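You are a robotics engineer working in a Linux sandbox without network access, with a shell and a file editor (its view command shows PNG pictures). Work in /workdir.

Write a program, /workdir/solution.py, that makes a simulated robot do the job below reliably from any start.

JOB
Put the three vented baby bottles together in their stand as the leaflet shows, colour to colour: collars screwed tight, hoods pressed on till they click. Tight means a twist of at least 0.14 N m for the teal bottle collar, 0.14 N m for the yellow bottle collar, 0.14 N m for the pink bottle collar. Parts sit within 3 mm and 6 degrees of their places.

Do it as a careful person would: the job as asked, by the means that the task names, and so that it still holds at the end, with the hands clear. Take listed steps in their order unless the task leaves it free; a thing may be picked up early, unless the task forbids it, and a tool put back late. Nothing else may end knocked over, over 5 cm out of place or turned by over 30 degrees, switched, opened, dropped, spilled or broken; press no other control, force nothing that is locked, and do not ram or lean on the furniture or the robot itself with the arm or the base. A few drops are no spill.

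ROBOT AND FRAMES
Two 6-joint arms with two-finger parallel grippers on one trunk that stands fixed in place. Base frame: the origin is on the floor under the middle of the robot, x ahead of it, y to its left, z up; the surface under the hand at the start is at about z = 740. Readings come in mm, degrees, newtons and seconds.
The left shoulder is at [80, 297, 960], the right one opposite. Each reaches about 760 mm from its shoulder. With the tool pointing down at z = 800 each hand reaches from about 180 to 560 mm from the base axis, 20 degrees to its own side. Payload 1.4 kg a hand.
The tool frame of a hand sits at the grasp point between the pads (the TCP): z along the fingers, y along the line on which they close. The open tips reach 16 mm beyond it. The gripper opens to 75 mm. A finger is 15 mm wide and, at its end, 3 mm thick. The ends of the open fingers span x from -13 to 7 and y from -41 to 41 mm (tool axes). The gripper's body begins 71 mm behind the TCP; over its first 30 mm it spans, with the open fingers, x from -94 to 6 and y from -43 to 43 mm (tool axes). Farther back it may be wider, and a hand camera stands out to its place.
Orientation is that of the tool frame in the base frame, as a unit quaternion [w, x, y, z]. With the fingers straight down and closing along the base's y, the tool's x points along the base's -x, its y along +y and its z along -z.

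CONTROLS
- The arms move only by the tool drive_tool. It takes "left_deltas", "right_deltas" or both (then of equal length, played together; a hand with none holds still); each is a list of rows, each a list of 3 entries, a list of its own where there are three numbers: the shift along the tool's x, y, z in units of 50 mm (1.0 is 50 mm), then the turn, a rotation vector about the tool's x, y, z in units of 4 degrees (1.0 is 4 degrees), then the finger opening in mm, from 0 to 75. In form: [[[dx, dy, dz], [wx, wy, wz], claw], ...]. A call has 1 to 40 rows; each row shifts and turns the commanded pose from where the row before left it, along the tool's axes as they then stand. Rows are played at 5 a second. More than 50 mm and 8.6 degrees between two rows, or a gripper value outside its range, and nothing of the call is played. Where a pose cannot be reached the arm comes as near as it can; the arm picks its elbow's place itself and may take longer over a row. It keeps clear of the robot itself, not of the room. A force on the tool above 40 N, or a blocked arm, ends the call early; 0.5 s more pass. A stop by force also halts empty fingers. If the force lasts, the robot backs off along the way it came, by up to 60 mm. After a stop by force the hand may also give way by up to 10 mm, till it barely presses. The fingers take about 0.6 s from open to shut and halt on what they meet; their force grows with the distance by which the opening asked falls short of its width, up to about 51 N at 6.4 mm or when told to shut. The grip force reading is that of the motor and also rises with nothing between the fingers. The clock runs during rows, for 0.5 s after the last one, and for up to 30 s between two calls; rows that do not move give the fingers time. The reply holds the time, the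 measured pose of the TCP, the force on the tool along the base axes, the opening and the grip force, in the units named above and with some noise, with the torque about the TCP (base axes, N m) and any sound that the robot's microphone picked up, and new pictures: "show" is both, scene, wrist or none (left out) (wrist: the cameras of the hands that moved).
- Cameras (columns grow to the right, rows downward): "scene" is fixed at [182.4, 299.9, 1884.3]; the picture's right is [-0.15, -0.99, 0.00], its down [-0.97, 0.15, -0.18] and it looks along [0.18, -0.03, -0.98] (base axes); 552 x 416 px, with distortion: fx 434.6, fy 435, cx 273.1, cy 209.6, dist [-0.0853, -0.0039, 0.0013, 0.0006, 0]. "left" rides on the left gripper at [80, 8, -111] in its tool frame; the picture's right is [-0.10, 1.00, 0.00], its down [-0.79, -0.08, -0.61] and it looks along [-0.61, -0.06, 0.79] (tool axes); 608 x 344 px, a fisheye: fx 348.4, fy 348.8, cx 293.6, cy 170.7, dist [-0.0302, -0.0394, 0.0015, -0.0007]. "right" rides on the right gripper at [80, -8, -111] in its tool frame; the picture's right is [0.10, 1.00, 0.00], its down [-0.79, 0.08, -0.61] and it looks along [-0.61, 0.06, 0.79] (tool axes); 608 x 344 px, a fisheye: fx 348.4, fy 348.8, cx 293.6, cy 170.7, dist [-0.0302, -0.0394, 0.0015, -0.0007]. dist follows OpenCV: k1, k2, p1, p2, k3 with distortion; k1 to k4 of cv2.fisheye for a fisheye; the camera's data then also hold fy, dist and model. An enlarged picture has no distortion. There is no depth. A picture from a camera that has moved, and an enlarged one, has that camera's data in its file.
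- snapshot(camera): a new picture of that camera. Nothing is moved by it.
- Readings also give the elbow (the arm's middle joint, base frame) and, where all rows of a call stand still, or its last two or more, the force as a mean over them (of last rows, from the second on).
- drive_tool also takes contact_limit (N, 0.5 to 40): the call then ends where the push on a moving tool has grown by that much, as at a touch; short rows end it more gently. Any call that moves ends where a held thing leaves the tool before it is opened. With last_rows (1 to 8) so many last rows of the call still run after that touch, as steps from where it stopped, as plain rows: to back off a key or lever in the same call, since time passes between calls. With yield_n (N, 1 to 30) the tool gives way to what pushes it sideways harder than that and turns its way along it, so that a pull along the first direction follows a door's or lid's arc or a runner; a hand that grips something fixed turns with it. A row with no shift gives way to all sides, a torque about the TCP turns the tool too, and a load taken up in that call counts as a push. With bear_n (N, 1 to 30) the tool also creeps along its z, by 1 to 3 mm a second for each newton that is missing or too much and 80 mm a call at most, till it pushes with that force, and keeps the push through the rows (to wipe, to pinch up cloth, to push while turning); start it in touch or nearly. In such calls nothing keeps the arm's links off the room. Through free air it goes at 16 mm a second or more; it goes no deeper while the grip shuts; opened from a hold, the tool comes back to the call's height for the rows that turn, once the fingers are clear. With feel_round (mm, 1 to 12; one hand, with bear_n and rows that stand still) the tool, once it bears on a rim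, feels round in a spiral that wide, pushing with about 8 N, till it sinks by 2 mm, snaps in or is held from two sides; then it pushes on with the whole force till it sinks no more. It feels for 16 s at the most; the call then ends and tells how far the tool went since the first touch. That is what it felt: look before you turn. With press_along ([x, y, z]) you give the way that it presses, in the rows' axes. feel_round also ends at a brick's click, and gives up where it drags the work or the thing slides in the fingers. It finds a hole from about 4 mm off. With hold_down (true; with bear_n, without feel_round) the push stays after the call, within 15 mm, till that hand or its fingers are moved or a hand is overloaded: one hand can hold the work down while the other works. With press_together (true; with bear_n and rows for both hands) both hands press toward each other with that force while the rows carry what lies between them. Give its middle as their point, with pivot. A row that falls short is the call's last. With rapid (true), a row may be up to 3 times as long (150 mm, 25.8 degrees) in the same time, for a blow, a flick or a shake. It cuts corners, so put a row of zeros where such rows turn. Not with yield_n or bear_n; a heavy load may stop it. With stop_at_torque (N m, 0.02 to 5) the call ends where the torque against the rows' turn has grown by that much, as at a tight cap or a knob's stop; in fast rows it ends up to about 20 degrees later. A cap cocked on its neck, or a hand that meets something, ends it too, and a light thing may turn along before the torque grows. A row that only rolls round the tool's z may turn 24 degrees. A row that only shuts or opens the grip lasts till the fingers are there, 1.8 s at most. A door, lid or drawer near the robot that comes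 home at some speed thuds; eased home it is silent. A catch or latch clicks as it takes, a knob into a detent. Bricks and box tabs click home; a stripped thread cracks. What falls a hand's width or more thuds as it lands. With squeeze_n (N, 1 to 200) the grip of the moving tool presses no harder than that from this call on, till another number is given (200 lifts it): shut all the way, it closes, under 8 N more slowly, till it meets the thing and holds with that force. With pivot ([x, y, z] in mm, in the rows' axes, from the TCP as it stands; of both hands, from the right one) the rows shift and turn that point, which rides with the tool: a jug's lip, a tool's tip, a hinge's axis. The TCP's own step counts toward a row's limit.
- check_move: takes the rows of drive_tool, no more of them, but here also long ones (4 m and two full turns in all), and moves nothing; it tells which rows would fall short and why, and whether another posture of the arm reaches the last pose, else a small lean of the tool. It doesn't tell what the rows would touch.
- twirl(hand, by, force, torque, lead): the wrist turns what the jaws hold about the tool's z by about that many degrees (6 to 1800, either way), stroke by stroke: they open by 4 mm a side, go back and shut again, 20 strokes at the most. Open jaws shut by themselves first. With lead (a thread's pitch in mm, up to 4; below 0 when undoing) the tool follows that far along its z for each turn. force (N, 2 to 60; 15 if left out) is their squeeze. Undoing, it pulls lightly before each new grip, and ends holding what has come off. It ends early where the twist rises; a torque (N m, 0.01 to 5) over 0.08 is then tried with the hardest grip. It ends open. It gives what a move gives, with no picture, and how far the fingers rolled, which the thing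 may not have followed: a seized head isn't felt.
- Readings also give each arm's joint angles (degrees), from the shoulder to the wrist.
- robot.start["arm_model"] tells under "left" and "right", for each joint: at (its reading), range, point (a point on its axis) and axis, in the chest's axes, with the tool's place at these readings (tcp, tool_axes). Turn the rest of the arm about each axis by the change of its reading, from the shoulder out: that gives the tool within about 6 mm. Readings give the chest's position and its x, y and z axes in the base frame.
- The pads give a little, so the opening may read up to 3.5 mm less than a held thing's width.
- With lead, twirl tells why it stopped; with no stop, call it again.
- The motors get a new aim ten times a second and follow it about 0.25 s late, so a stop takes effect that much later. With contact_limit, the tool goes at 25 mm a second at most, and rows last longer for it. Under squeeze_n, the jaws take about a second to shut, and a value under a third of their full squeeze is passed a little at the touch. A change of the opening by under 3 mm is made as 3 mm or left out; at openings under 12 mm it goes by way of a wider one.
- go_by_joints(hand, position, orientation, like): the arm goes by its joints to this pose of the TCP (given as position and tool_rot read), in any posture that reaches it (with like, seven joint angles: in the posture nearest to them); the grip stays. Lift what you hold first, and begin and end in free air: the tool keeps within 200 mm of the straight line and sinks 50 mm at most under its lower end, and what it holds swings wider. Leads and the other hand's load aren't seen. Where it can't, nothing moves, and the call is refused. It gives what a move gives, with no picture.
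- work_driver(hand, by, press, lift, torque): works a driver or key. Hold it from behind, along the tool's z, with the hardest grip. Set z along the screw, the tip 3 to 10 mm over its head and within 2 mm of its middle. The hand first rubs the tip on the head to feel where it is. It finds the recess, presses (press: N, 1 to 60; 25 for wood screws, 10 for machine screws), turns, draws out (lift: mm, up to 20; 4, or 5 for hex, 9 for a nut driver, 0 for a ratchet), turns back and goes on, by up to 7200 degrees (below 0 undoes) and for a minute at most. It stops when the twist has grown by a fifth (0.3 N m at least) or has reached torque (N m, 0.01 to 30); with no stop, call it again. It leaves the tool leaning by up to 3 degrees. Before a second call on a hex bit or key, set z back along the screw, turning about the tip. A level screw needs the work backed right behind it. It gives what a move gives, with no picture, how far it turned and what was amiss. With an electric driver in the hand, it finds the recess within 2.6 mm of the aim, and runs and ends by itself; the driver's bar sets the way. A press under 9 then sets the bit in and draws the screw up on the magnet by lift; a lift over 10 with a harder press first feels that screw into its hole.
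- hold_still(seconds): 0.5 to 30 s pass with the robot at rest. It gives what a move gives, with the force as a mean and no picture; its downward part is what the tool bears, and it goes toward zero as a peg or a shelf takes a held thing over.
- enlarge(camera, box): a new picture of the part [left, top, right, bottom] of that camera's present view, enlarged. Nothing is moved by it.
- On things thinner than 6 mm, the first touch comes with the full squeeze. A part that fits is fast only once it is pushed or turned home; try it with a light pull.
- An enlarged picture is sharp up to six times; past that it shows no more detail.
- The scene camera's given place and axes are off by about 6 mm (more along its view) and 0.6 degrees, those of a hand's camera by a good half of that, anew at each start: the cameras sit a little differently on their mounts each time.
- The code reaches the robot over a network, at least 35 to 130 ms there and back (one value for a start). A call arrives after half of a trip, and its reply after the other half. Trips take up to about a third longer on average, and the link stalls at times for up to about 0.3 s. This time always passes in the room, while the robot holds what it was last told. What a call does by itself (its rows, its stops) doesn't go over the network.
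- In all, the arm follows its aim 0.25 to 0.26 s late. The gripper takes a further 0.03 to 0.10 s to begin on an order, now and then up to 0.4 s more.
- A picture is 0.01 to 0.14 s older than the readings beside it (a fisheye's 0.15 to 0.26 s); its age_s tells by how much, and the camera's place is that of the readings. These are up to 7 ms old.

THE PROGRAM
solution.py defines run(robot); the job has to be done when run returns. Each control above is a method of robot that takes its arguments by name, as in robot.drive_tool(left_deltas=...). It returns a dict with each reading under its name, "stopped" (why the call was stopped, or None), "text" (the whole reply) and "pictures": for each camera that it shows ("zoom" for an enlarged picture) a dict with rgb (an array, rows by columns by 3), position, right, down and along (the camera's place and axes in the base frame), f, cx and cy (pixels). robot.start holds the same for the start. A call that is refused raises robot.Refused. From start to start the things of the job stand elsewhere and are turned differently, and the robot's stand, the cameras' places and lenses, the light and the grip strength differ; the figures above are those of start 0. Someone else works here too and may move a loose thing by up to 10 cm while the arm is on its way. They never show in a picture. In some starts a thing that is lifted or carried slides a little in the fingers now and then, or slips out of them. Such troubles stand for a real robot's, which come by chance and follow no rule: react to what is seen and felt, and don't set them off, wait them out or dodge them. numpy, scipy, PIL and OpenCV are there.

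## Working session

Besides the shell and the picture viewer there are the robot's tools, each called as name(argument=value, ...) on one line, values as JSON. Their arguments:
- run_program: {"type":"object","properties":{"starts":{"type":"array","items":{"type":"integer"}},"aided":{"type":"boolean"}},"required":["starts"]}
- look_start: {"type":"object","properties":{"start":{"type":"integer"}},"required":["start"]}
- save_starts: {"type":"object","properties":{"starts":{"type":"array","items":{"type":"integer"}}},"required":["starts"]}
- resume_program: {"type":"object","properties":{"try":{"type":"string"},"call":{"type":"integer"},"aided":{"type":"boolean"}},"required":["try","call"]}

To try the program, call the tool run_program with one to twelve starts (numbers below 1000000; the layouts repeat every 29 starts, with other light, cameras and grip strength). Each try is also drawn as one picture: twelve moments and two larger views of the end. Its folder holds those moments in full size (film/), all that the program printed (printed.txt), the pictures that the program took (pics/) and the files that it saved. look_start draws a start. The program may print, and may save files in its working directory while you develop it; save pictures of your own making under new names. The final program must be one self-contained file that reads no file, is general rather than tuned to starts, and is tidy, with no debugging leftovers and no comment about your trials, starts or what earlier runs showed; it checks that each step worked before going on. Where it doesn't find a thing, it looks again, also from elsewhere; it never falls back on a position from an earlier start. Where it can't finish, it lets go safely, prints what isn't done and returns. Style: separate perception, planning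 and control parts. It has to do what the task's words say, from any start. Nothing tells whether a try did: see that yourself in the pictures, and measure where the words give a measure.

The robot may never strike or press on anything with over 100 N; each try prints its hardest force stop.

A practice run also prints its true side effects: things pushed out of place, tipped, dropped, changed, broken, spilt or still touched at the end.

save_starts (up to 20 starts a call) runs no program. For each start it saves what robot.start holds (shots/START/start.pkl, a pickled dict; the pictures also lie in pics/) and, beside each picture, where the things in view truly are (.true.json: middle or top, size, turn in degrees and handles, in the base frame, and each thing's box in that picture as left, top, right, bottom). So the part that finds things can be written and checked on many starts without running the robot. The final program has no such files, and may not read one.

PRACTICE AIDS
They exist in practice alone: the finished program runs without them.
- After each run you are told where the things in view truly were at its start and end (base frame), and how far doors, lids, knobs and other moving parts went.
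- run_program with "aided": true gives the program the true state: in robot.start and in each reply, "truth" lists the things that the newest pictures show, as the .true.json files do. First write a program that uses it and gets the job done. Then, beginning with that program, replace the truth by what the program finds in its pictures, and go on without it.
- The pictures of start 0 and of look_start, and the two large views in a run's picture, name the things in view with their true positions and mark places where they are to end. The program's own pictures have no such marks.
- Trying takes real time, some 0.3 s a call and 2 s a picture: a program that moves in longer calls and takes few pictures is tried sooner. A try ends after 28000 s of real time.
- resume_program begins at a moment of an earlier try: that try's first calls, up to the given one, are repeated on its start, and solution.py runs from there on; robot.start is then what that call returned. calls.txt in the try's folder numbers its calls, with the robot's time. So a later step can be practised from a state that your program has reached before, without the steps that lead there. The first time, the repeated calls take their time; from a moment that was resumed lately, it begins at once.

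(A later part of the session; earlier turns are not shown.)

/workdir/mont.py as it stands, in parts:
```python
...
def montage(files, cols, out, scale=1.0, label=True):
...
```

```bash
cd /workdir && md5sum solution.py runs/060_start28/solution.py runs/061_start1414/solution.py && ls runs/061_start1414 runs/061_start1414/film && ls runs/061_start1414/pics | wc -l && ls runs/061_start1414/pics | head -20; cat mont.py
```

```text
bd36205fe15e80855d15c99c51b8a9e4  solution.py
bd36205fe15e80855d15c99c51b8a9e4  runs/060_start28/solution.py
bd36205fe15e80855d15c99c51b8a9e4  runs/061_start1414/solution.py
runs/061_start1414:
calls.txt
film
film.png
pics
printed.txt
solution.py

runs/061_start1414/film:
00_0s.png
01_47s.png
02_109s.png
03_157s.png
04_221s.png
05_348s.png
06_486s.png
07_743s.png
08_872s.png
09_1021s.png
10_1259s.png
11_1457s.png
388
000_left.json
000_left.png
000_right.json
000_right.png
000_scene.json
000_scene.png
004_zoom.json
004_zoom.png
005_zoom.json
005_zoom.png
006_zoom.json
006_zoom.png
007_zoom.json
007_zoom.png
008_zoom.json
008_zoom.png
009_zoom.json
009_zoom.png
012_left.json
012_left.png
import sys, cv2, numpy as np
def montage(files, cols, out, scale=1.0, label=True):
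    ims=[cv2.imread(f) if isinstance(f,str) else f for f in files]
    ims=[cv2.resize(i,None,fx=scale,fy=scale,interpolation=cv2.INTER_AREA if scale<1 else cv2.INTER_CUBIC) for i in ims]
    h=max(i.shape[0] for i in ims); w=max(i.shape[1] for i in ims)
    rows=(len(ims)+cols-1)//cols
    M=np.zeros((rows*h,cols*w,3),np.uint8)
    for k,i in enumerate(ims):
        r,c=divmod(k,cols); M[r*h:r*h+i.shape[0],c*w:c*w+i.shape[1]]=i
        if label and isinstance(files[k],str):
            cv2.putText(M,files[k].split('/')[-1][:-4],(c*w+3,r*h+14),0,0.45,(0,0,255),1)
    cv2.imwrite(out,M)
if __name__=="__main__":
    montage(sys.argv[4:],int(sys.argv[2]),sys.argv[1],float(sys.argv[3]))
```

View /workdir/runs/061_start1414/film.png

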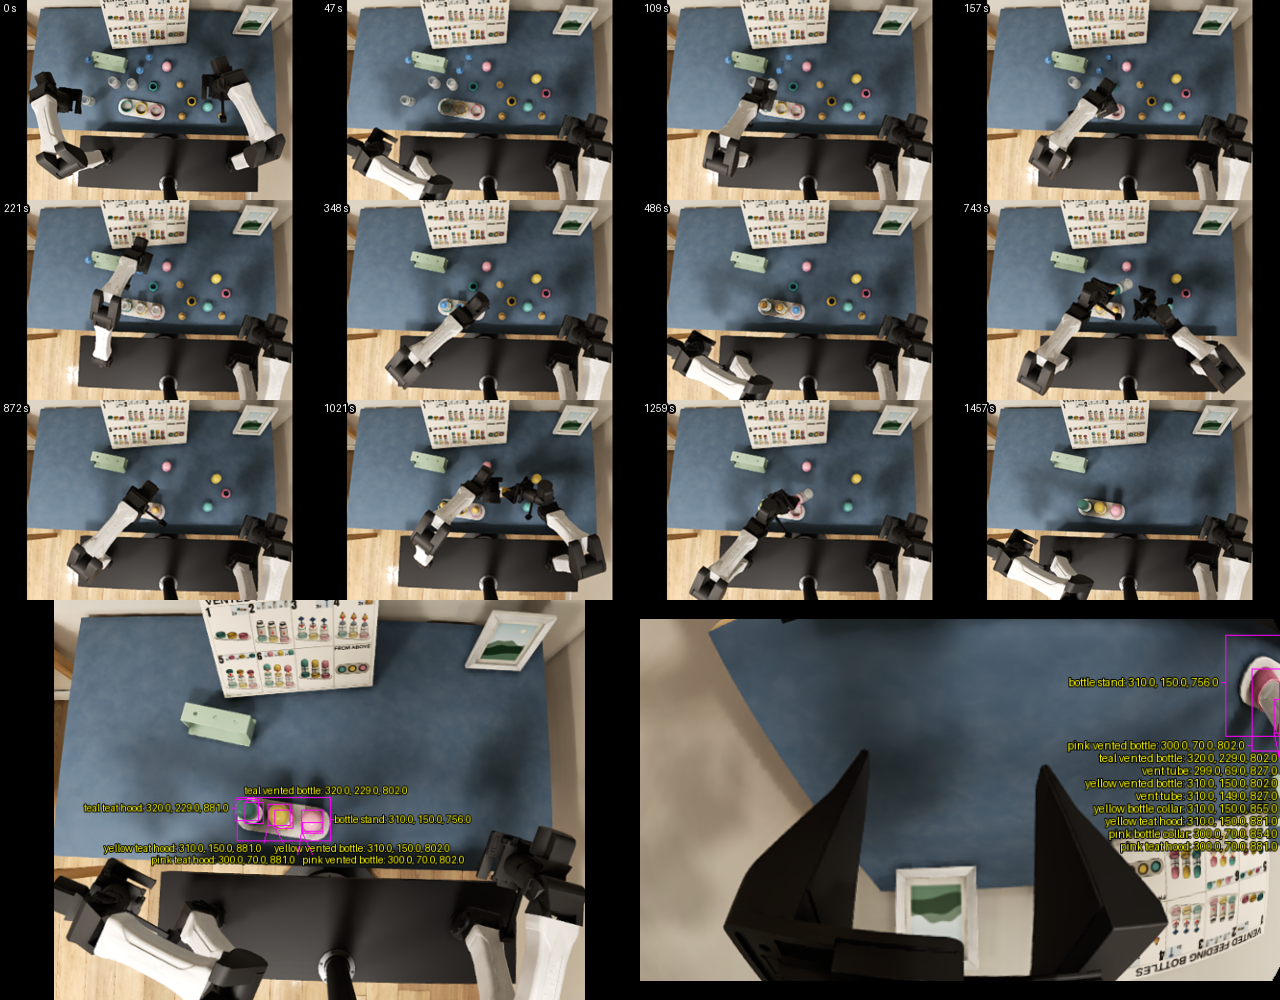

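View /workdir/runs/061_start777001/film.png

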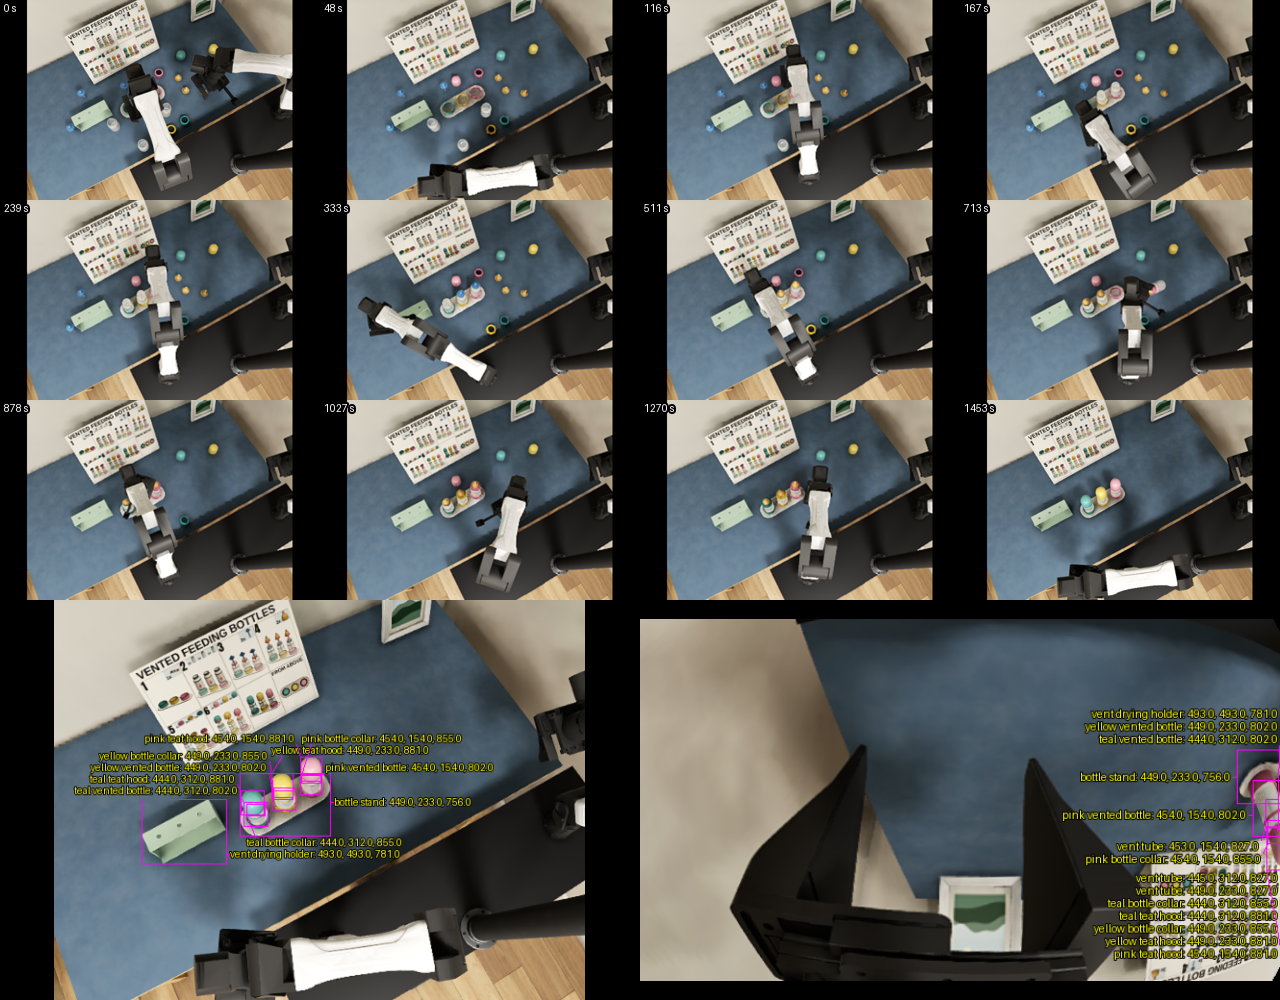

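```bash
cd /workdir && python3 - <<'E'
import cv2, glob, numpy as np
from mont import montage
ims=[]
for d in sorted(glob.glob('runs/06[01]_*')):
    im=cv2.imread(d+'/film.png')[400:600,987:1253].copy()
    im=cv2.resize(im,None,fx=1.5,fy=1.5,interpolation=cv2.INTER_CUBIC)
    cv2.putText(im,d.split('start')[1],(4,290),0,0.7,(0,0,255),2)
    ims.append(im)
montage(ims,4,'tmp/ends16.png')
rows=[]
for s in (1230,1290,1321):
    f=cv2.imread(f'runs/060_start{s}/film.png')
    for k in (1,5,6):
        r,c=divmod(k,4)
        im=cv2.resize(f[r*200:r*200+200,c*320:c*320+300],None,fx=1.8,fy=1.8,interpolation=cv2.INTER_CUBIC)
        cv2.putText(im,str(s),(54,350),0,0.7,(0,0,255),2)
        rows.append(im)
montage(rows,3,'tmp/retries.png')
E
grep -n go_by_joints runs/061_start777001/calls.txt; cat runs/061_start777001/printed.txt
```

```text
387:387 768.8 s go_by_joints
390:390 772.0 s go_by_joints
393:393 776.6 s go_by_joints
Trying again: the arm can't get there.
Trying again: the yellow collar is not where it was.
All three bottles are put together.
```

View /workdir/tmp/ends16.png

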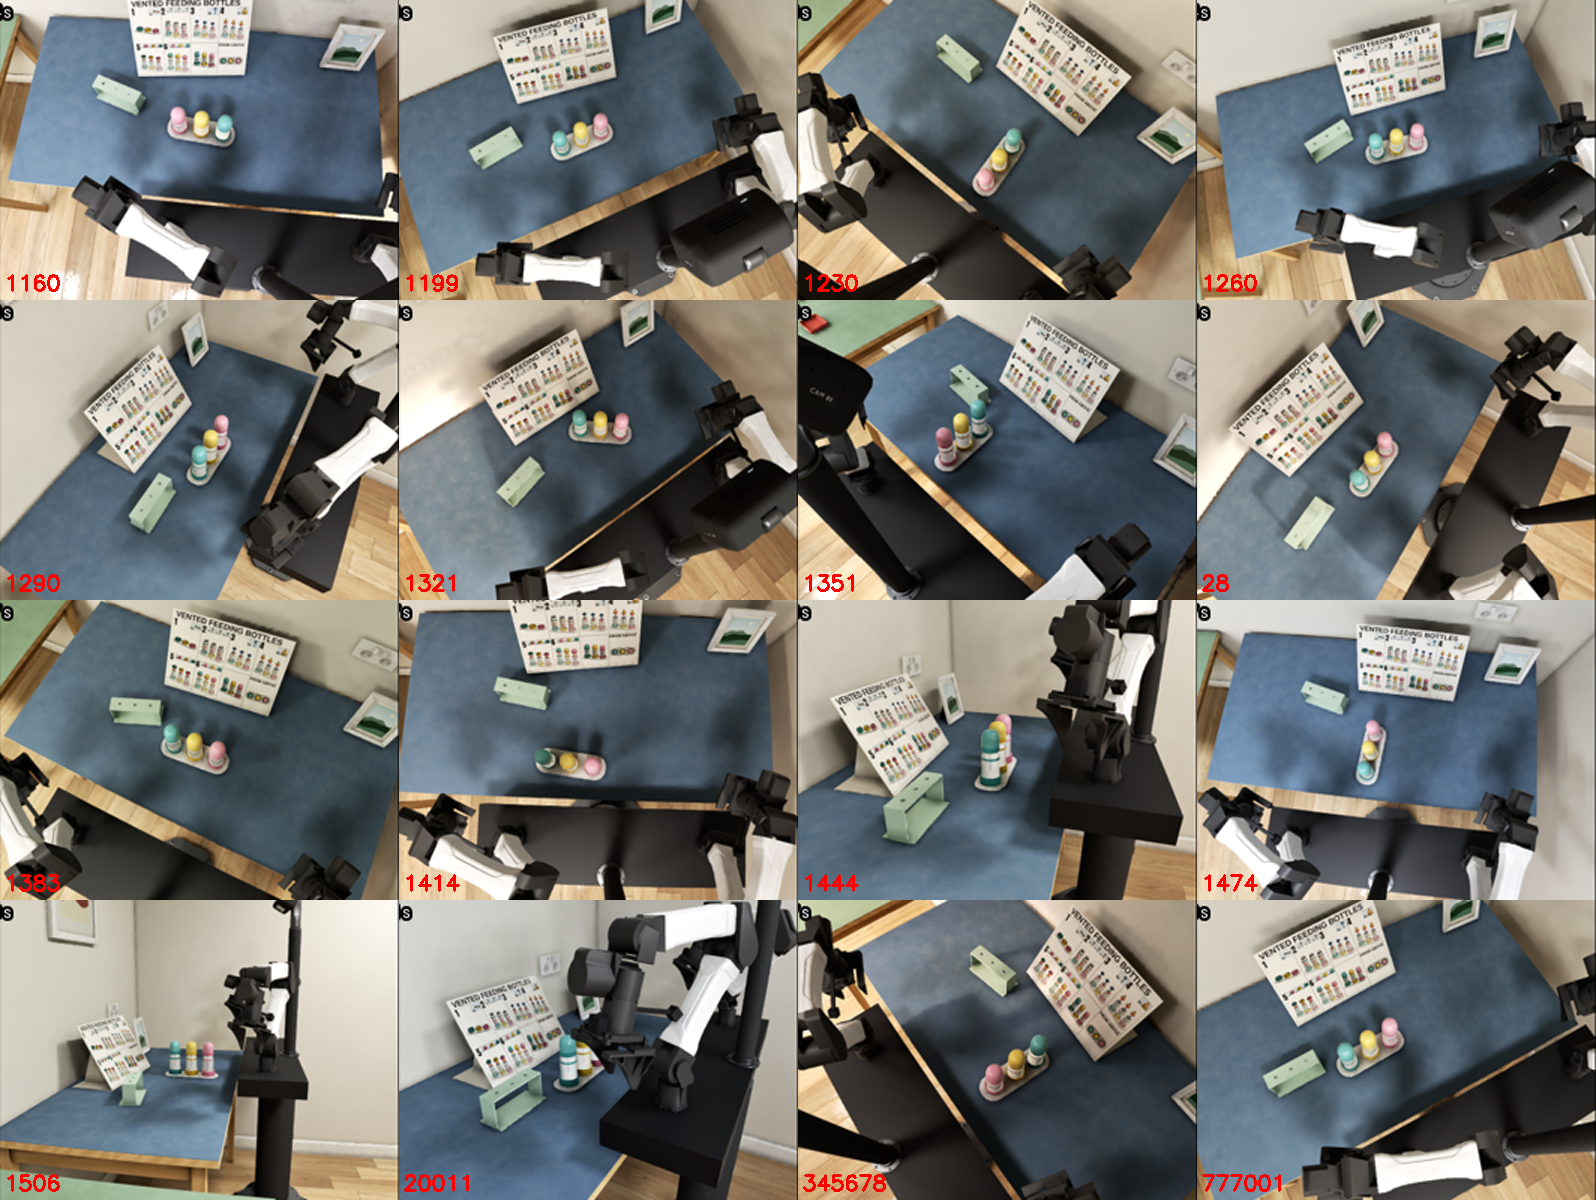

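View /workdir/tmp/retries.png

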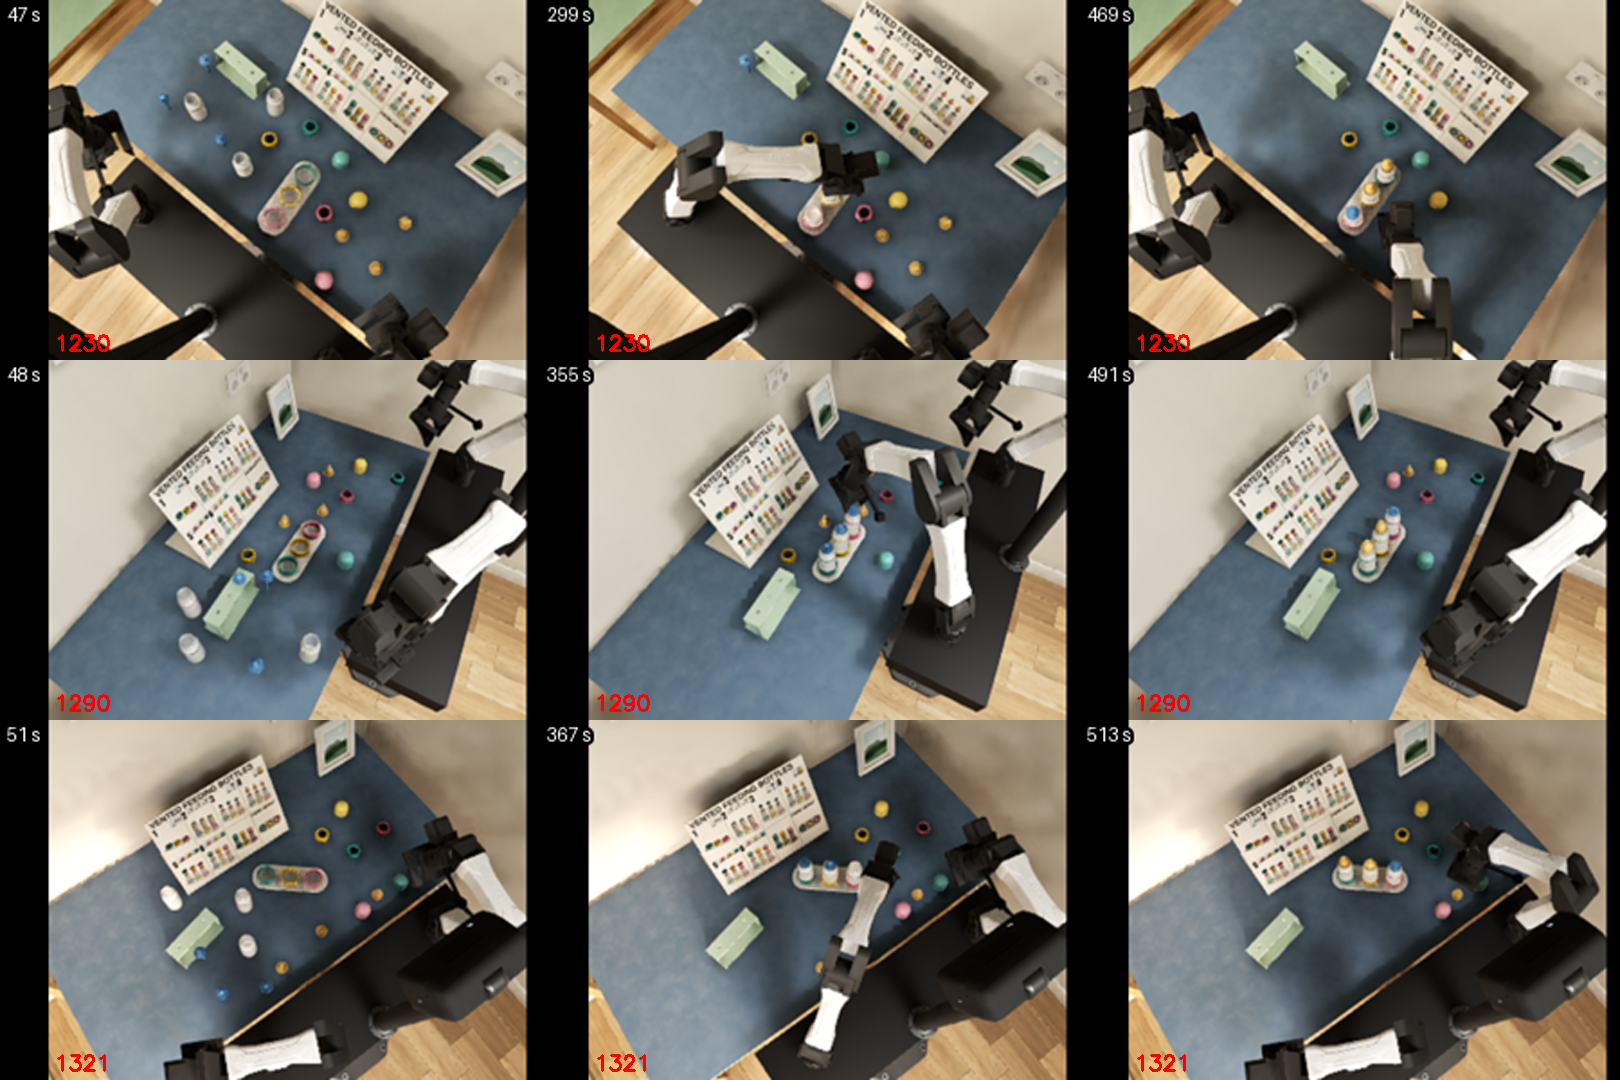

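```bash
cd /workdir && sed -n 374,412p runs/061_start777001/calls.txt | tr '\n' ';'; echo; F=$(ls runs/061_start777001/pics/*.png | awk -F'/' '{n=substr($NF,1,3)+0; if (n>=372 && n<=420) print}'); echo $F | wc -w; python3 mont.py tmp/r777.png 4 0.62 $F
```

```text
374 741.8 s snapshot;375 743.1 s drive_tool;376 746.2 s drive_tool;377 746.3 s snapshot;378 749.5 s drive_tool;379 751.9 s drive_tool;380 754.3 s drive_tool;381 756.7 s drive_tool;382 759.3 s drive_tool;383 761.7 s drive_tool;384 764.1 s drive_tool;385 766.7 s drive_tool;386 767.9 s drive_tool;387 768.8 s go_by_joints;388 770.0 s drive_tool;389 771.2 s drive_tool;390 772.0 s go_by_joints;391 774.8 s drive_tool;392 775.8 s drive_tool;393 776.6 s go_by_joints;394 777.6 s drive_tool;395 781.2 s drive_tool;396 786.7 s drive_tool;397 786.8 s snapshot;398 788.2 s drive_tool;399 790.6 s drive_tool;400 791.6 s drive_tool;401 793.8 s drive_tool;402 793.9 s snapshot;403 798.4 s drive_tool;404 798.5 s snapshot;405 800.0 s drive_tool;406 803.5 s drive_tool;407 803.6 s snapshot;408 807.0 s drive_tool;409 809.4 s drive_tool;410 809.4 s snapshot;411 810.9 s drive_tool;412 812.3 s drive_tool;
12
```

View /workdir/tmp/r777.png

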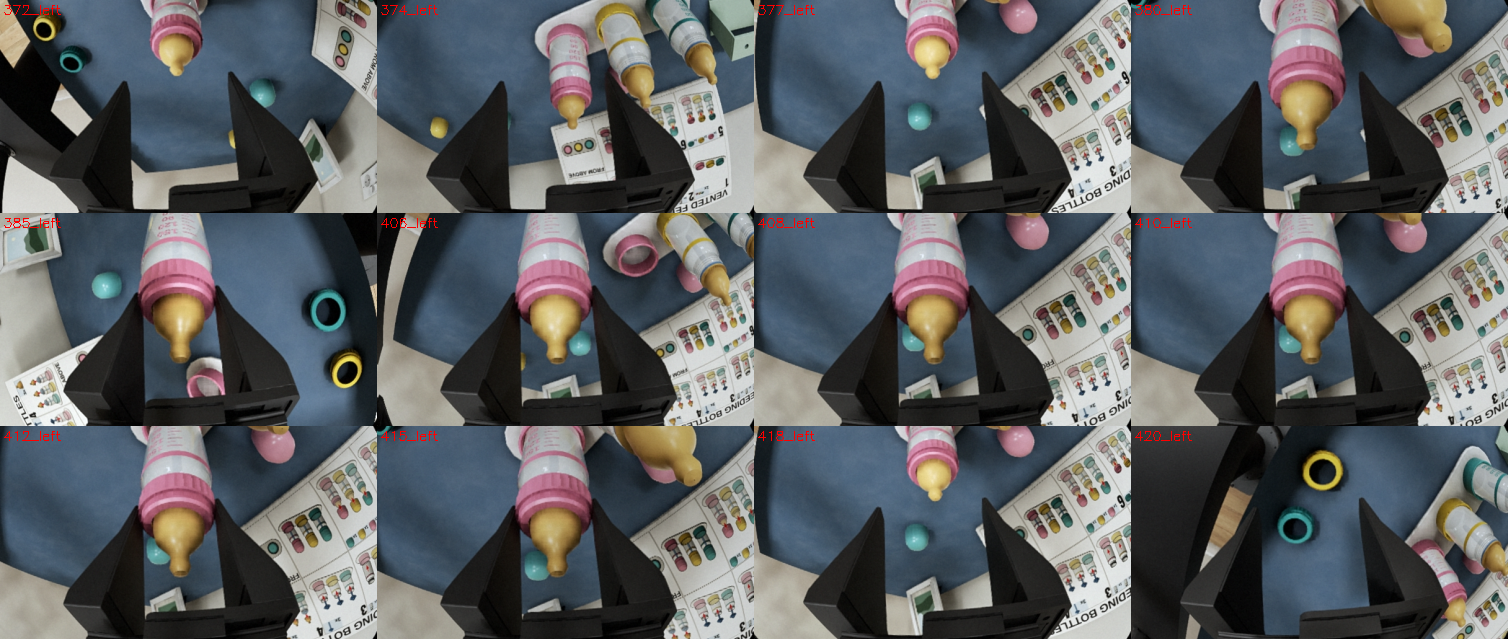

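```bash
cd /workdir && python3 - <<'E'
import glob, cv2
from mont import montage
d='runs/061_start777001'
calls=[l.split() for l in open(d+'/calls.txt') if 'snapshot' in l or 'enlarge' in l]
pics=[p for p in sorted(glob.glob(d+'/pics/*.png')) if '/000_' not in p]
print(len(calls),len(pics))
ims=[]
for c,p in zip(calls,pics):
    if 730<float(c[1])<850:
        im=cv2.imread(p); cv2.putText(im,f"{c[0]} {c[1]}s {p.split('/')[-1]}",(5,25),0,0.8,(0,0,255),2); ims.append(im); print(c,p)
montage(ims[:16],4,'tmp/r777b.png',0.62)
E
```

```text
199 199
['369', '732.9', 's', 'snapshot'] runs/061_start777001/pics/415_left.png
['372', '737.5', 's', 'snapshot'] runs/061_start777001/pics/418_left.png
['374', '741.8', 's', 'snapshot'] runs/061_start777001/pics/420_left.png
['377', '746.3', 's', 'snapshot'] runs/061_start777001/pics/423_left.png
['397', '786.8', 's', 'snapshot'] runs/061_start777001/pics/444_left.png
['402', '793.9', 's', 'snapshot'] runs/061_start777001/pics/450_left.png
['404', '798.5', 's', 'snapshot'] runs/061_start777001/pics/452_left.png
['407', '803.6', 's', 'snapshot'] runs/061_start777001/pics/455_left.png
['410', '809.4', 's', 'snapshot'] runs/061_start777001/pics/458_left.png
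['415', '818.6', 's', 'snapshot'] runs/061_start777001/pics/463_left.png
['417', '822.5', 's', 'snapshot'] runs/061_start777001/pics/465_left.png
['419', '825.6', 's', 'snapshot'] runs/061_start777001/pics/467_left.png
['422', '830.7', 's', 'snapshot'] runs/061_start777001/pics/470_left.png
['424', '833.3', 's', 'snapshot'] runs/061_start777001/pics/472_left.png
['427', '837.9', 's', 'snapshot'] runs/061_start777001/pics/476_left.png
['429', '841.8', 's', 'snapshot'] runs/061_start777001/pics/478_left.png
['432', '846.5', 's', 'snapshot'] runs/061_start777001/pics/481_left.png
['434', '849.8', 's', 'snapshot'] runs/061_start777001/pics/483_left.png
```

View /workdir/tmp/r777b.png

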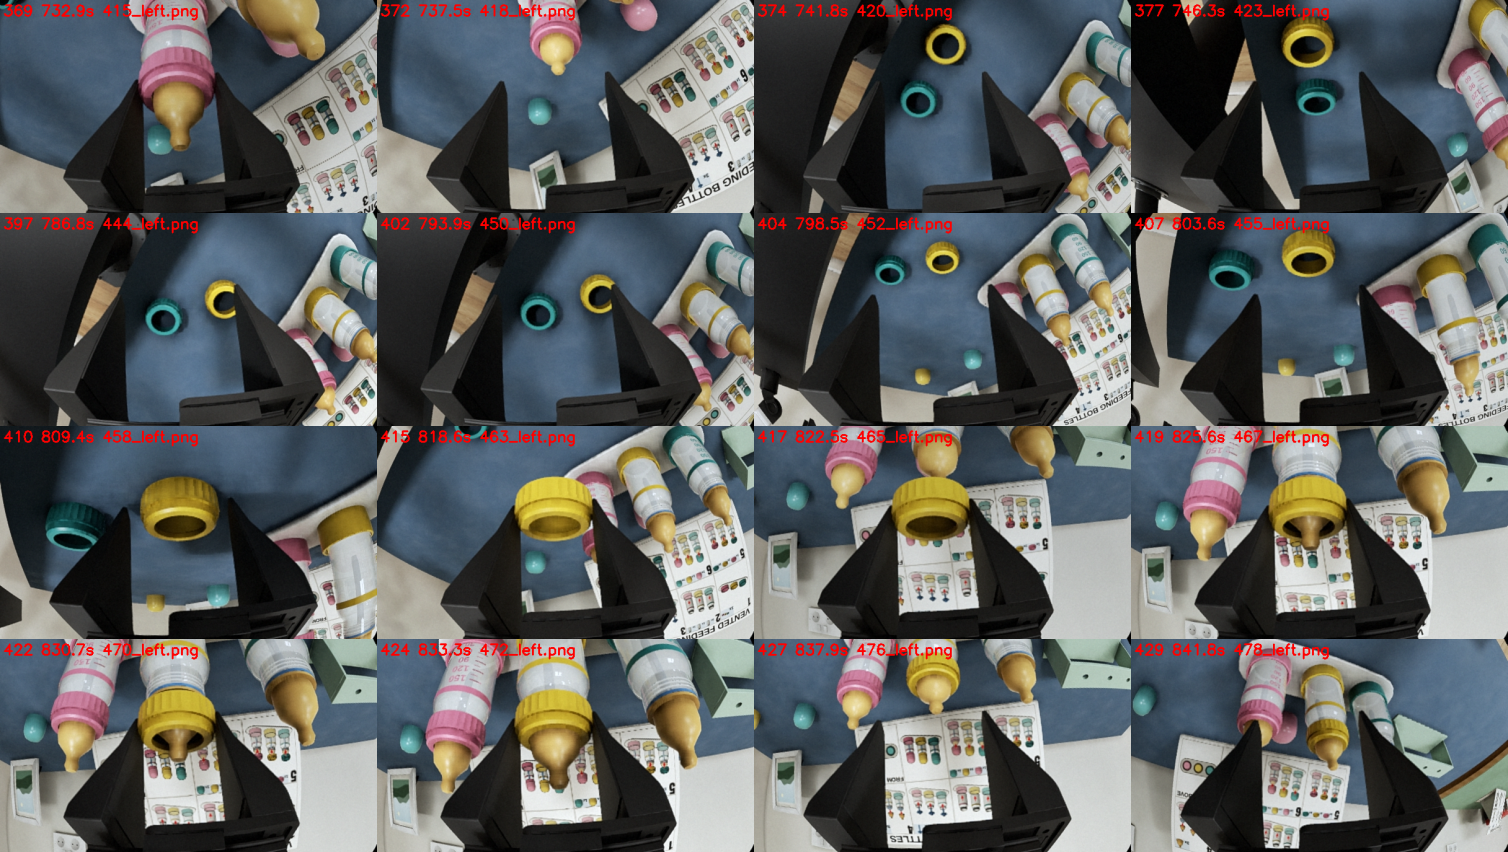

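```bash
cd /workdir && cp solution.py old/final_061.py && cat src/f_planning.py
```

```text
# ======================================================================================
# Planning: how to hold each part, which arm takes it, and the ways between the things.
# ======================================================================================

class Setback(Exception):
    """A step did not work out; the job looks again and retries it."""


LEANS = np.array([-30, -20, -10, 0, 8, 15, 22, 28, 34, 40, 45, 49, 52, 55, 64]) * DEG
SIDE_LEANS = np.array([-150, -135, -120, -105, -90, -75, -60, -45, 78, 90, 105, 120, 135, 150]) * DEG
APPROACH = 75.0
HEADROOM = 14.0
PARKED = {"left": np.array([65, -35, 130, 70, 0, 0]) * DEG, "right": np.array([-12, -35, 130, 70, 0, 0]) * DEG}
WAITING = {"left": np.array([25, -12, 108, 72, 0, 0]) * DEG, "right": np.array([-5, -12, 108, 72, 0, 0]) * DEG}
LOOKOUTS = {"left": np.array([(-20, -10, 110, 76, 0, -20), (-32, 10, 82, 76, -10, -40), (-10, 20, 70, 70, 0, -15),
                              (-8, 10, 82, 76, 0, -40), (2, 20, 72, 76, 10, 5), (20, 18, 80, 62, 0, -40)]) * DEG,
            "right": np.array([(40, -10, 102, 76, 0, 40), (30, 20, 72, 76, -10, 0), (0, 10, 90, 70, 0, -40),
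                               (-10, -10, 110, 76, 10, -20)]) * DEG}

Move = collections.namedtuple("Move", "cost side part held spot")
Move.__doc__ = "An arm takes a part so that it sits as held in the tool's frame; spot is a stopover, if any."


def opening_for(place):
    """How far the fingers open round a part at a place; round an upright vent, wider than its flange."""
    return 54.0 if place.kind == "vent" and place.axis[2] > 0.9 else HANDLING[place.kind].width + 18


def in_hand(part, lean, height=None):
    """A part in the frame of the tool that pinches it with this lean against its axis."""
    axis = UP @ tool_axes(0, lean)
    height = height or HANDLING[part.kind].grip + 2.2 * ramp(lean ** 2, 0, (50 * DEG) ** 2)
    return part.moved(PINCH - axis * height, axis)


def holds(part):
    """The ways to hold a part that serve to set it into its place."""
    return [in_hand(part, lean) for lean in LEANS]


def flat_holds(part):
    """Ways to fetch a part from afar. The flatter the hand lies, the higher it pinches a squat part."""
    grip = HANDLING[part.kind].grip
    lowest, highest = {"teat": (14, 18), "collar": (13, 17), "hood": (17, 27)}.get(part.kind, (grip, grip))
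    return [in_hand(part, *way) for way in np.linspace((54 * DEG, lowest), (61 * DEG, highest), 8)]


def side_holds(part):
    """More ways to hold a part, which only serve to lay it down elsewhere; a vent may be taken by its tube."""
    if part.kind != "vent":
        return [in_hand(part, lean, HANDLING[part.kind].grip) for lean in SIDE_LEANS]
    return [in_hand(part, lean * DEG) for lean in (-42, 78, 88, 97)] + [
        in_hand(part, lean, height) for lean in SIDE_LEANS if not -50 * DEG < lean < 85 * DEG for height in (36, 17)]


def ways_to_lie(part):
    return [resting(part, part.middle()[:2], OTHER_TILTS[part.kind][0] * DEG, yaw * DEG) for yaw in range(0, 360, 45)]


def ways_to_tip(part):
    """Places on the rim of its foot from which a squat part that is let go falls upright."""
    yaws = range(-90, 91, 45) if part.kind in ("teat", "collar", "hood") else ()
    return [resting(part, part.foot[:2], 30 * DEG, yaw * DEG) for yaw in yaws]


def comes_to_stand(place):
    return place.axis[2] > 0.8


def centred(held):
    """A part in the tool's frame, once the closing fingers have brought it square and to their middle."""
    height, axis = pinched_at(held), unit(held.axis * [1, 0, 1])
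    return held.moved(held.at(height) * [1, 0, 1] - height * axis, axis)


def carrying(held, place, axes, spins=0.0):
    """The tool's pose nearest to these axes that has the held part at a place, then spun round the part's axis."""
    frame = place.axes()
    axes = frame @ rot_z(spins) @ frame.T @ swing(axes @ held.axis, place.axis) @ axes
    return place.foot - axes @ held.foot, axes


def way_out(place, axes):
    """The shift that takes a part clear of the table, of what it sits in or of what it lies under."""
    if place.kind == "vent" and abs(place.axis[2]) < 0.9:
        return HEADROOM * UP - axes[..., 2] * [90, 90, 8]
    if place.foot[2] < TABLE + 4 or place.axis[2] < 0.9:
        return HEADROOM * UP - 20 * axes[..., 2]
    return (HEADROOM + HANDLING[place.kind].entry) * UP


def filled(corners, spacing):
    """Points on all lines between the corners of a convex body."""
    share = np.linspace(0, 1, 40)[:, None, None, None]
    points = (corners[:, None] * share + corners * (1 - share)).reshape(-1, 3)
    return points[np.unique(np.round(points / spacing), axis=0, return_index=True)[1]]


def box(low, high):
    return np.array(list(itertools.product(*zip(low, high))), float)


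@functools.lru_cache(maxsize=None)
def hand_points(side, opening):
    """Points on the fingers, the gripper's body and its camera, in the tool's frame."""
    finger = np.vstack([filled(piece, spacing) for piece, spacing in zip(FINGER_PIECES, (3, 9, 22))])
    fingers = [(finger + [0, opening / 2, 0]) * [1, sign, 1] for sign in (-1, 1)]
    body = filled(box((-74, -30, -230), (-14, 30, -90)), 30)
    bracket = np.linspace((0, 0, -125), (87, -8 * SIDES[side], -124), 10)
    camera = bracket[-1] + filled(box([-12] * 3, [12] * 3), 12) @ rot_y(38 * DEG)
    return np.vstack([*fingers, body, camera, bracket])


WRIST_POINTS = np.vstack([filled(box((25, -30, -30), (92, 30, 30)), 20),
                          filled(box((-34, -38, 40), (34, 38, 108)), 30)])


def strain(q):
    """How awkward postures are: near a joint's limit, with the wrist far round or the elbow almost straight."""
    margin = freedom(q)
    cost = (8 * DEG / np.maximum(margin, DEG)) ** 2 + (q[..., 4] / (45 * DEG)) ** 2 + (q[..., 5] / (110 * DEG)) ** 2
    cost += (np.maximum(58 * DEG - q[..., 2], 0) / (10 * DEG)) ** 2
    return np.where(margin > 2.5 * DEG, cost, np.inf)


class Terrain:
    """How high things stand over each spot of the table, grown by several margins."""

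    CELL, CORNER, SIZE = 2.0, np.array([60.0, -700.0]), np.array([440, 780])
    MARGINS = np.array([0, 2, 4, 7, 11, 16, 24])
    PENALTIES = np.array([300, 50, 16, 6, 2.2, 0.8, 0.25, 0])

    def __init__(self, points, wall):
        heights = np.zeros(self.SIZE, np.float32)
        np.maximum.at(heights, self.cells(points), points[:, 2])
        x, y = self.CORNER[:, None, None] + self.CELL * np.indices(self.SIZE)
        heights[(x < 165) & (np.abs(y) < 425)] = 895
        heights[np.hypot(x - 60, np.abs(y) - 300) < 62] = 1010
        heights[(y < wall) | (x > 900) | (x > 790) & (y < -280)] = 1200
        discs = (cv2.getStructuringElement(cv2.MORPH_ELLIPSE, (m // 2 * 2 + 1,) * 2) for m in self.MARGINS)
        self.levels = np.dstack([cv2.dilate(heights, disc) + m for disc, m in zip(discs, self.MARGINS.tolist())])

    def cells(self, points):
        index = np.clip(((points[..., :2] - self.CORNER) / self.CELL + 0.5).astype(int), 0, self.SIZE - 1)
        return index[..., 0], index[..., 1]

    def crowding(self, points, table_weights=1.0):
        """A cost for each set of points that grows as it nears something."""
        kept = (points[..., 2:] > self.levels[self.cells(points)]).all(-2).sum(-1)
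        over_table = np.searchsorted(self.MARGINS, ((points[..., 2] - TABLE + 3) * table_weights - 3).min(-1))
        return self.PENALTIES[np.minimum(kept, over_table)]

    def cost(self, cloud, tcps, axes):
        """The crowding of points in a tool's frame at some poses; the fingertips may brush the table."""
        return self.crowding(tcps[..., None, :] + cloud @ axes.swapaxes(-1, -2), 1 + 11 * ramp(cloud[:, 2], -30, 0))

    def arm_cost(self, side, cloud, q, tcps, axes):
        """The same with the housings of the wrist's motors and the other hand in its parking place."""
        wrists = tcps - axes @ WRIST_TO_TCP
        housings = wrists[..., None, :] + WRIST_POINTS @ link_axes(np.nan_to_num(q)).swapaxes(-1, -2)
        other_hand = forward(OTHER_SIDE[side], PARKED[OTHER_SIDE[side]])[0]
        apart = np.linalg.norm((np.array([tcps, wrists]) - other_hand)[..., :2], axis=-1).min(0)
        return np.maximum(self.cost(cloud, tcps, axes), self.crowding(housings)) + 300 * ramp(-apart, -250, -150) ** 2

    def sight_cost(self, eyes, point):
        """A cost for each eye whose line of sight to a point is cut."""
        lines = point + unit(eyes - point)[..., None, :] * np.arange(45, 260, 6)[:, None]
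        return np.minimum(self.crowding(lines, 9.0), 20) / 4


class Planner:
    """Chooses grips, stopovers and routes from what the eyes know."""

    RAISE, UNFOLD = np.array([(0, -1, 0, 0.8, 0, 0), (0, 0, -1, 0.8, 0, 0)]) * DEG
    LIFTS = np.array([(0, 0), (4, 0), (9, 0), (15, 0), (23, 0), (5, 8), (10, 18), (14, 32)])
    SPINS = np.arange(360, 0, -6) * DEG
    DIRECT, AWKWARD, HOPELESS = 22.0, 70.0, 200.0

    def __init__(self, eyes, arms):
        self.eyes, self.arms, self.wall = eyes, arms, WALL
        self.failed_grips = []

    def reluctance(self, side, held):
        """A cost for an arm, and more so for a grip, that has failed several times since the job last got on."""
        alike = [angle_between(held.axis, failed.axis) < 10 * DEG
                 for failed_side, failed in self.failed_grips if (failed_side, failed.kind) == (side, held.kind)]
        return 8 * max(sum(alike) - 1, 0) + 4 * max(len(alike) - 3, 0)

    def terrain(self, without=None, more=()):
        """The terrain of all things but a part itself and those on one plumb line with it."""
        bodies = self.eyes.atlas.bodies + self.eyes.stacked()
        self.wall = min([self.wall] + [body.foot[1] - 110 for body in bodies if self.eyes.merits.get(body, 0) > 2])
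        ring = heading(np.arange(0, 360, 3) * DEG)
        plates = [well.at(8) + radius * ring for well in self.eyes.known("well") for radius in (36, 45)]
        bodies = [body for body in bodies if without is None or flat_distance(body.middle(), without.middle()) > 12]
        return Terrain(np.vstack([np.zeros((1, 3)), *plates, *more]
                                 + [thing.points(2.5) for thing in bodies + self.eyes.slabs]), self.wall)

    def cloud(self, arm):
        hand = hand_points(arm.side, round(arm.gap))
        return np.vstack([hand, arm.held.points(8)]) if arm.held else hand

    def spin_costs(self, side, held, place, terrain, approach=True, lift=True):
        """The cost of holding a part at a place at each spin, with the empty hand's approach and the lift out."""
        model, cloud = self.arms[side].model, hand_points(side, opening_for(place))
        tcps, axes = carrying(held, place, np.eye(3), self.SPINS)
        poses = np.array([tcps + way_out(place, axes)] * lift
                         + [tcps - k * APPROACH * axes[..., 2] for k in ((0, 0.4, 1) if approach else (0,))])
        q = model.joints(poses, axes)
        costs = strain(q).max(0)
        fit = np.isfinite(costs)
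        if fit.any():
            costs[fit] += terrain.arm_cost(side, cloud, q[:, fit], poses[:, fit], axes[fit]).max(0)
            costs[fit] += terrain.sight_cost(poses[-1, fit] + axes[fit] @ model.mount()[0], place.at(pinched_at(held)))
            if abs(place.axis[2]) < 0.9:
                costs[fit] += terrain.cost(held.points(8), poses[0, fit], axes[fit])
        return costs, axes

    def stance(self, side, held, place, terrain=None):
        """The least cost of having a held part at a place, and the tool's axes for it."""
        costs, axes = self.spin_costs(side, held, place, terrain or self.terrain(place))
        return costs.min(), axes[costs.argmin()]

    def grips(self, place, terrain=None, ways=holds):
        """For each arm and each way to hold it, the cost of having a part at this place."""
        terrain = terrain or self.terrain(place)
        return np.array([[self.stance(side, held, place, terrain)[0] for held in ways(place)] for side in SIDES])

    def seatings(self, seat):
        """The same for a seat. Leaning far out, a camera can't tell distance and a wrist can't press hard;
        leaning back, the part hides its seat."""
        steep = {"teat": (34, 50), "collar": (34, 50), "hood": (38, 58)}.get(seat.kind, (42, 75))
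        return self.grips(seat) + 30 * ramp(LEANS / DEG, *steep) + 30 * ramp(-LEANS / DEG, 3, 28)

    def move(self, part, costs, spot=None, ways=holds):
        """The best of the grips that have these costs."""
        costs = costs + (((LEANS - 12 * DEG) / (25 * DEG)) ** 2 if ways is holds else 5)
        costs += [[self.reluctance(side, held) for held in ways(part)] for side in SIDES]
        arm, way = np.unravel_index(costs.argmin(), costs.shape)
        return Move(costs.min(), list(SIDES)[arm], part, ways(part)[way], spot)

    def free_spots(self, part, terrain, count):
        """Upright places for a part on free table, the roomiest and most central first."""
        spots = np.array(list(itertools.product(range(270, 531, 20), range(-240, 461, 20), [TABLE])))
        costs = np.hypot(spots[:, 0] - 370, spots[:, 1] * 0.6) / 50
        for radius, height, weight in ((28, 1, 1), (50, 1, 0.01), (75, 50, 0.01), (110, 60, 0.005)):
            disc = np.vstack([heading(np.arange(24) * 15 * DEG) * radius * k for k in (1, 0.5)])
            costs += weight * terrain.crowding(spots[:, None] + disc + height * UP, 99.0)
        chosen = []
        for spot in spots[np.argsort(costs)]:
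            if len(chosen) < count and all(flat_distance(spot, other.foot) > 45 for other in chosen):
                chosen.append(part.moved(spot, UP))
        return chosen

    def best_move(self, errands):
        """The best first move for any of the errands (part, seat, added cost) and its seat; by stopovers if need be."""
        grips, seatings, tips = map(functools.lru_cache(maxsize=None), (self.grips, self.seatings, ways_to_tip))
        choices = [(self.move(part, grips(part) + seatings(seat) + extra), seat) for part, seat, extra in errands]
        part, seat, extra = min(errands, key=lambda each: grips(each[0]).min() + seatings(each[1]).min() + each[2])
        terrain = self.terrain(part)

        def best():
            return min(choices, key=lambda choice: choice[0].cost)

        def onward(spot):
            return self.move(spot, grips(spot, terrain, holds) + seatings(seat)).cost + extra + 6

        def shift(start, goal, rest, ways):
            return self.move(start, grips(start, terrain, ways) + grips(goal, terrain, ways) + rest, goal, ways)

        def ways_up(start, spot):
            tipped = itertools.product(() if comes_to_stand(start) else tips(spot), (holds, side_holds))
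            return [shift(start, spot, onward(spot), ways) for ways in (holds, flat_holds)] + [
                shift(start, goal, onward(spot) + 6, ways) for goal, ways in tipped]

        for spot in self.free_spots(part, terrain, 6 if stands(part) else 3) if best()[0].cost > self.DIRECT else ():
            choices += [(move, seat) for move in ways_up(part, spot)]
        for spot in self.free_spots(part, terrain, 3) if best()[0].cost > self.AWKWARD else ():
            for laid in ways_to_lie(spot):
                rest = min(onward(laid), *(move.cost + 15 for move in ways_up(laid, spot))) + 15
                choices += [(shift(part, laid, rest, ways), seat) for ways in (holds, side_holds)]
        return best()

    def stopover(self, arm):
        """A place on the table for the part in an arm's hand: upright if that can be done."""
        terrain = self.terrain()
        spots = self.free_spots(arm.held, terrain, 14)
        places = [(spot, 0) for spot in spots] + [(place, 50) for place in ways_to_lie(spots[0])]
        places += [(place, 8) for spot in spots[:3] for place in ways_to_tip(spot)]
        return min(places, key=lambda each: self.stance(arm.side, arm.held, each[0], terrain)[0] + each[1])[0]

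    def can_seat(self, arm, seat):
        """Whether an arm can set its part on a seat as it holds it, or about as well as any grip could."""
        cost = self.stance(arm.side, arm.held, seat)[0]
        return cost < self.AWKWARD or cost < min(self.grips(seat).min() + self.DIRECT, self.HOPELESS)

    def stroke(self, side, held, place, terrain, approach):
        """The widest clockwise turn round a part's axis: its cost, the tool's axes at its start, and its angle."""
        costs, axes = self.spin_costs(side, held, place, terrain, approach=False, lift=False)
        ends = 0.3 * self.spin_costs(side, held, place, terrain, lift=False)[0] if approach else costs
        best = (np.inf, axes[0], 0)
        for steps in (25, 20, 16, 13, 10, 8, 6, 4):
            all_along = [np.roll(costs, -k) for k in range(steps + 1)]
            worst = np.max(all_along + [ends, np.minimum(np.roll(ends, -steps), 20)], axis=0) + 60 / steps
            best = min(best, (worst.min(), axes[worst.argmin()], steps * 6 * DEG), key=lambda choice: choice[0])
        return best

    def screwing(self, collar):
        """The arm, the grip, the first axes and the angle of the strokes that run a collar down in the stand."""
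        terrain, choices = self.terrain(collar), []
        for side, lean in itertools.product(SIDES, LEANS[LEANS > 0]):
            held = in_hand(collar, lean)
            cost, axes, angle = self.stroke(side, held, collar, terrain, approach=True)
            cost += ((lean - 14 * DEG) / (15 * DEG)) ** 2 + self.reluctance(side, held)
            choices.append((cost, side, held, axes, angle))
        best = min(choices, key=lambda choice: choice[0])
        if best[0] > self.HOPELESS:
            raise Setback(f"no way to turn the {collar}")
        return best[1:]

    def meeting(self, arm, helper):
        """Where an arm holds a bottle out: the place, the arm's axes and stroke, and its helper's grip and axes."""
        terrain, choices, s = self.terrain(), [], SIDES[arm.side]
        held = in_hand(arm.held, 90 * DEG, 32)
        for x, y, z, bearing, tilt in itertools.product((340, 390), (20, 70), (900, 940, 980), (55, 80), (50, 65)):
            axis = UP * np.cos(tilt * DEG) - heading(s * bearing * DEG) * np.sin(tilt * DEG)
            place = arm.held.moved(np.array([x, -s * y, z]) - axis * HANDLING["capped"].grip, axis)
            cost, axes, angle = self.stroke(arm.side, arm.held, place, terrain, approach=False)
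            costs, helper_axes = self.spin_costs(helper.side, held, place, terrain)
            cost += costs.min() + 3 * terrain.crowding(place.points(8) - 12 * UP) + z / 60
            choices.append((cost, place, axes, angle, held, helper_axes[costs.argmin()]))
        return min(choices, key=lambda choice: choice[0])[1:]

    def vantages(self, arm, body, near):
        """Postures near a given one from which a hand's camera sees a part from several sides, the best first."""
        point = body.at(0.7 * body.shape.height)
        bearing = np.arctan2(*(point - arm_base(arm.side))[1::-1])
        turns, leans, aside, far = np.array(list(itertools.product(
            np.arange(-60, 61, 20) * DEG, np.arange(-25, 46, 14) * DEG, (-0.36, 0.36) if arm.held else (0,),
            (260, 320, 400)))).T
        axes = tool_axes(bearing + turns, leans)
        rays = np.einsum("nij,nj->ni", axes, unit(np.c_[np.full(len(far), -0.42), aside, np.ones(len(far))]))
        eyes = point - far[:, None] * rays
        tcps = eyes - axes @ arm.model.mount()[0]
        q, terrain, chosen = arm.model.joints(tcps, axes), self.terrain(), []
        costs = (strain(q) + np.nan_to_num(np.abs(q - near).max(1)) + leans ** 2 + far / 80
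                 + np.maximum(900 - tcps[:, 2], 0) / 8 + 2 * self.terrain(body).sight_cost(eyes, point)
                 + 3 * terrain.arm_cost(arm.side, self.cloud(arm), q, tcps - 15 * UP, axes))
        while len(chosen) < 3 and costs.min() < 100:
            chosen.append(q[costs.argmin()])
            costs = costs + 30 * ramp(rays @ rays[costs.argmin()], np.cos(35 * DEG), 1)
        return chosen

    def above(self, q):
        """Postures above a given one, reached by the shoulder and, where it is well bent, by the elbow too."""
        return q + self.LIFTS @ [self.RAISE, self.UNFOLD * ramp(q[2], 55 * DEG, 105 * DEG)]

    def route(self, arm, goal, more=()):
        """A path of joint angles to a goal that rises over whatever is in the way."""
        if not freedom(goal) > 0:
            raise Setback("a place is out of reach")
        paths = []
        for first, last in itertools.product(self.above(arm.q), self.above(goal)):
            corners = np.clip([arm.q, first, last, goal], JOINT_LOW, JOINT_HIGH)
            legs = np.vstack([np.linspace(a, b, n) for a, b, n in zip(corners, corners[1:], (6, 24, 6))])
            paths.append(np.vstack([(legs[:-2] + legs[1:-1] + legs[2:]) / 3, goal]))
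        tcps, axes = arm.model.tool(np.array(paths))
        crowding = self.terrain(more=more).arm_cost(arm.side, self.cloud(arm), np.array(paths), tcps - 10 * UP, axes)
        steps = sum(np.linalg.norm(np.diff(track, axis=1, prepend=track[:, :1]), axis=2)
                    for track in (tcps, 60 * axes[..., 2]))
        return paths[(steps * (1 + 6 * crowding)).sum(1).argmin()]
```

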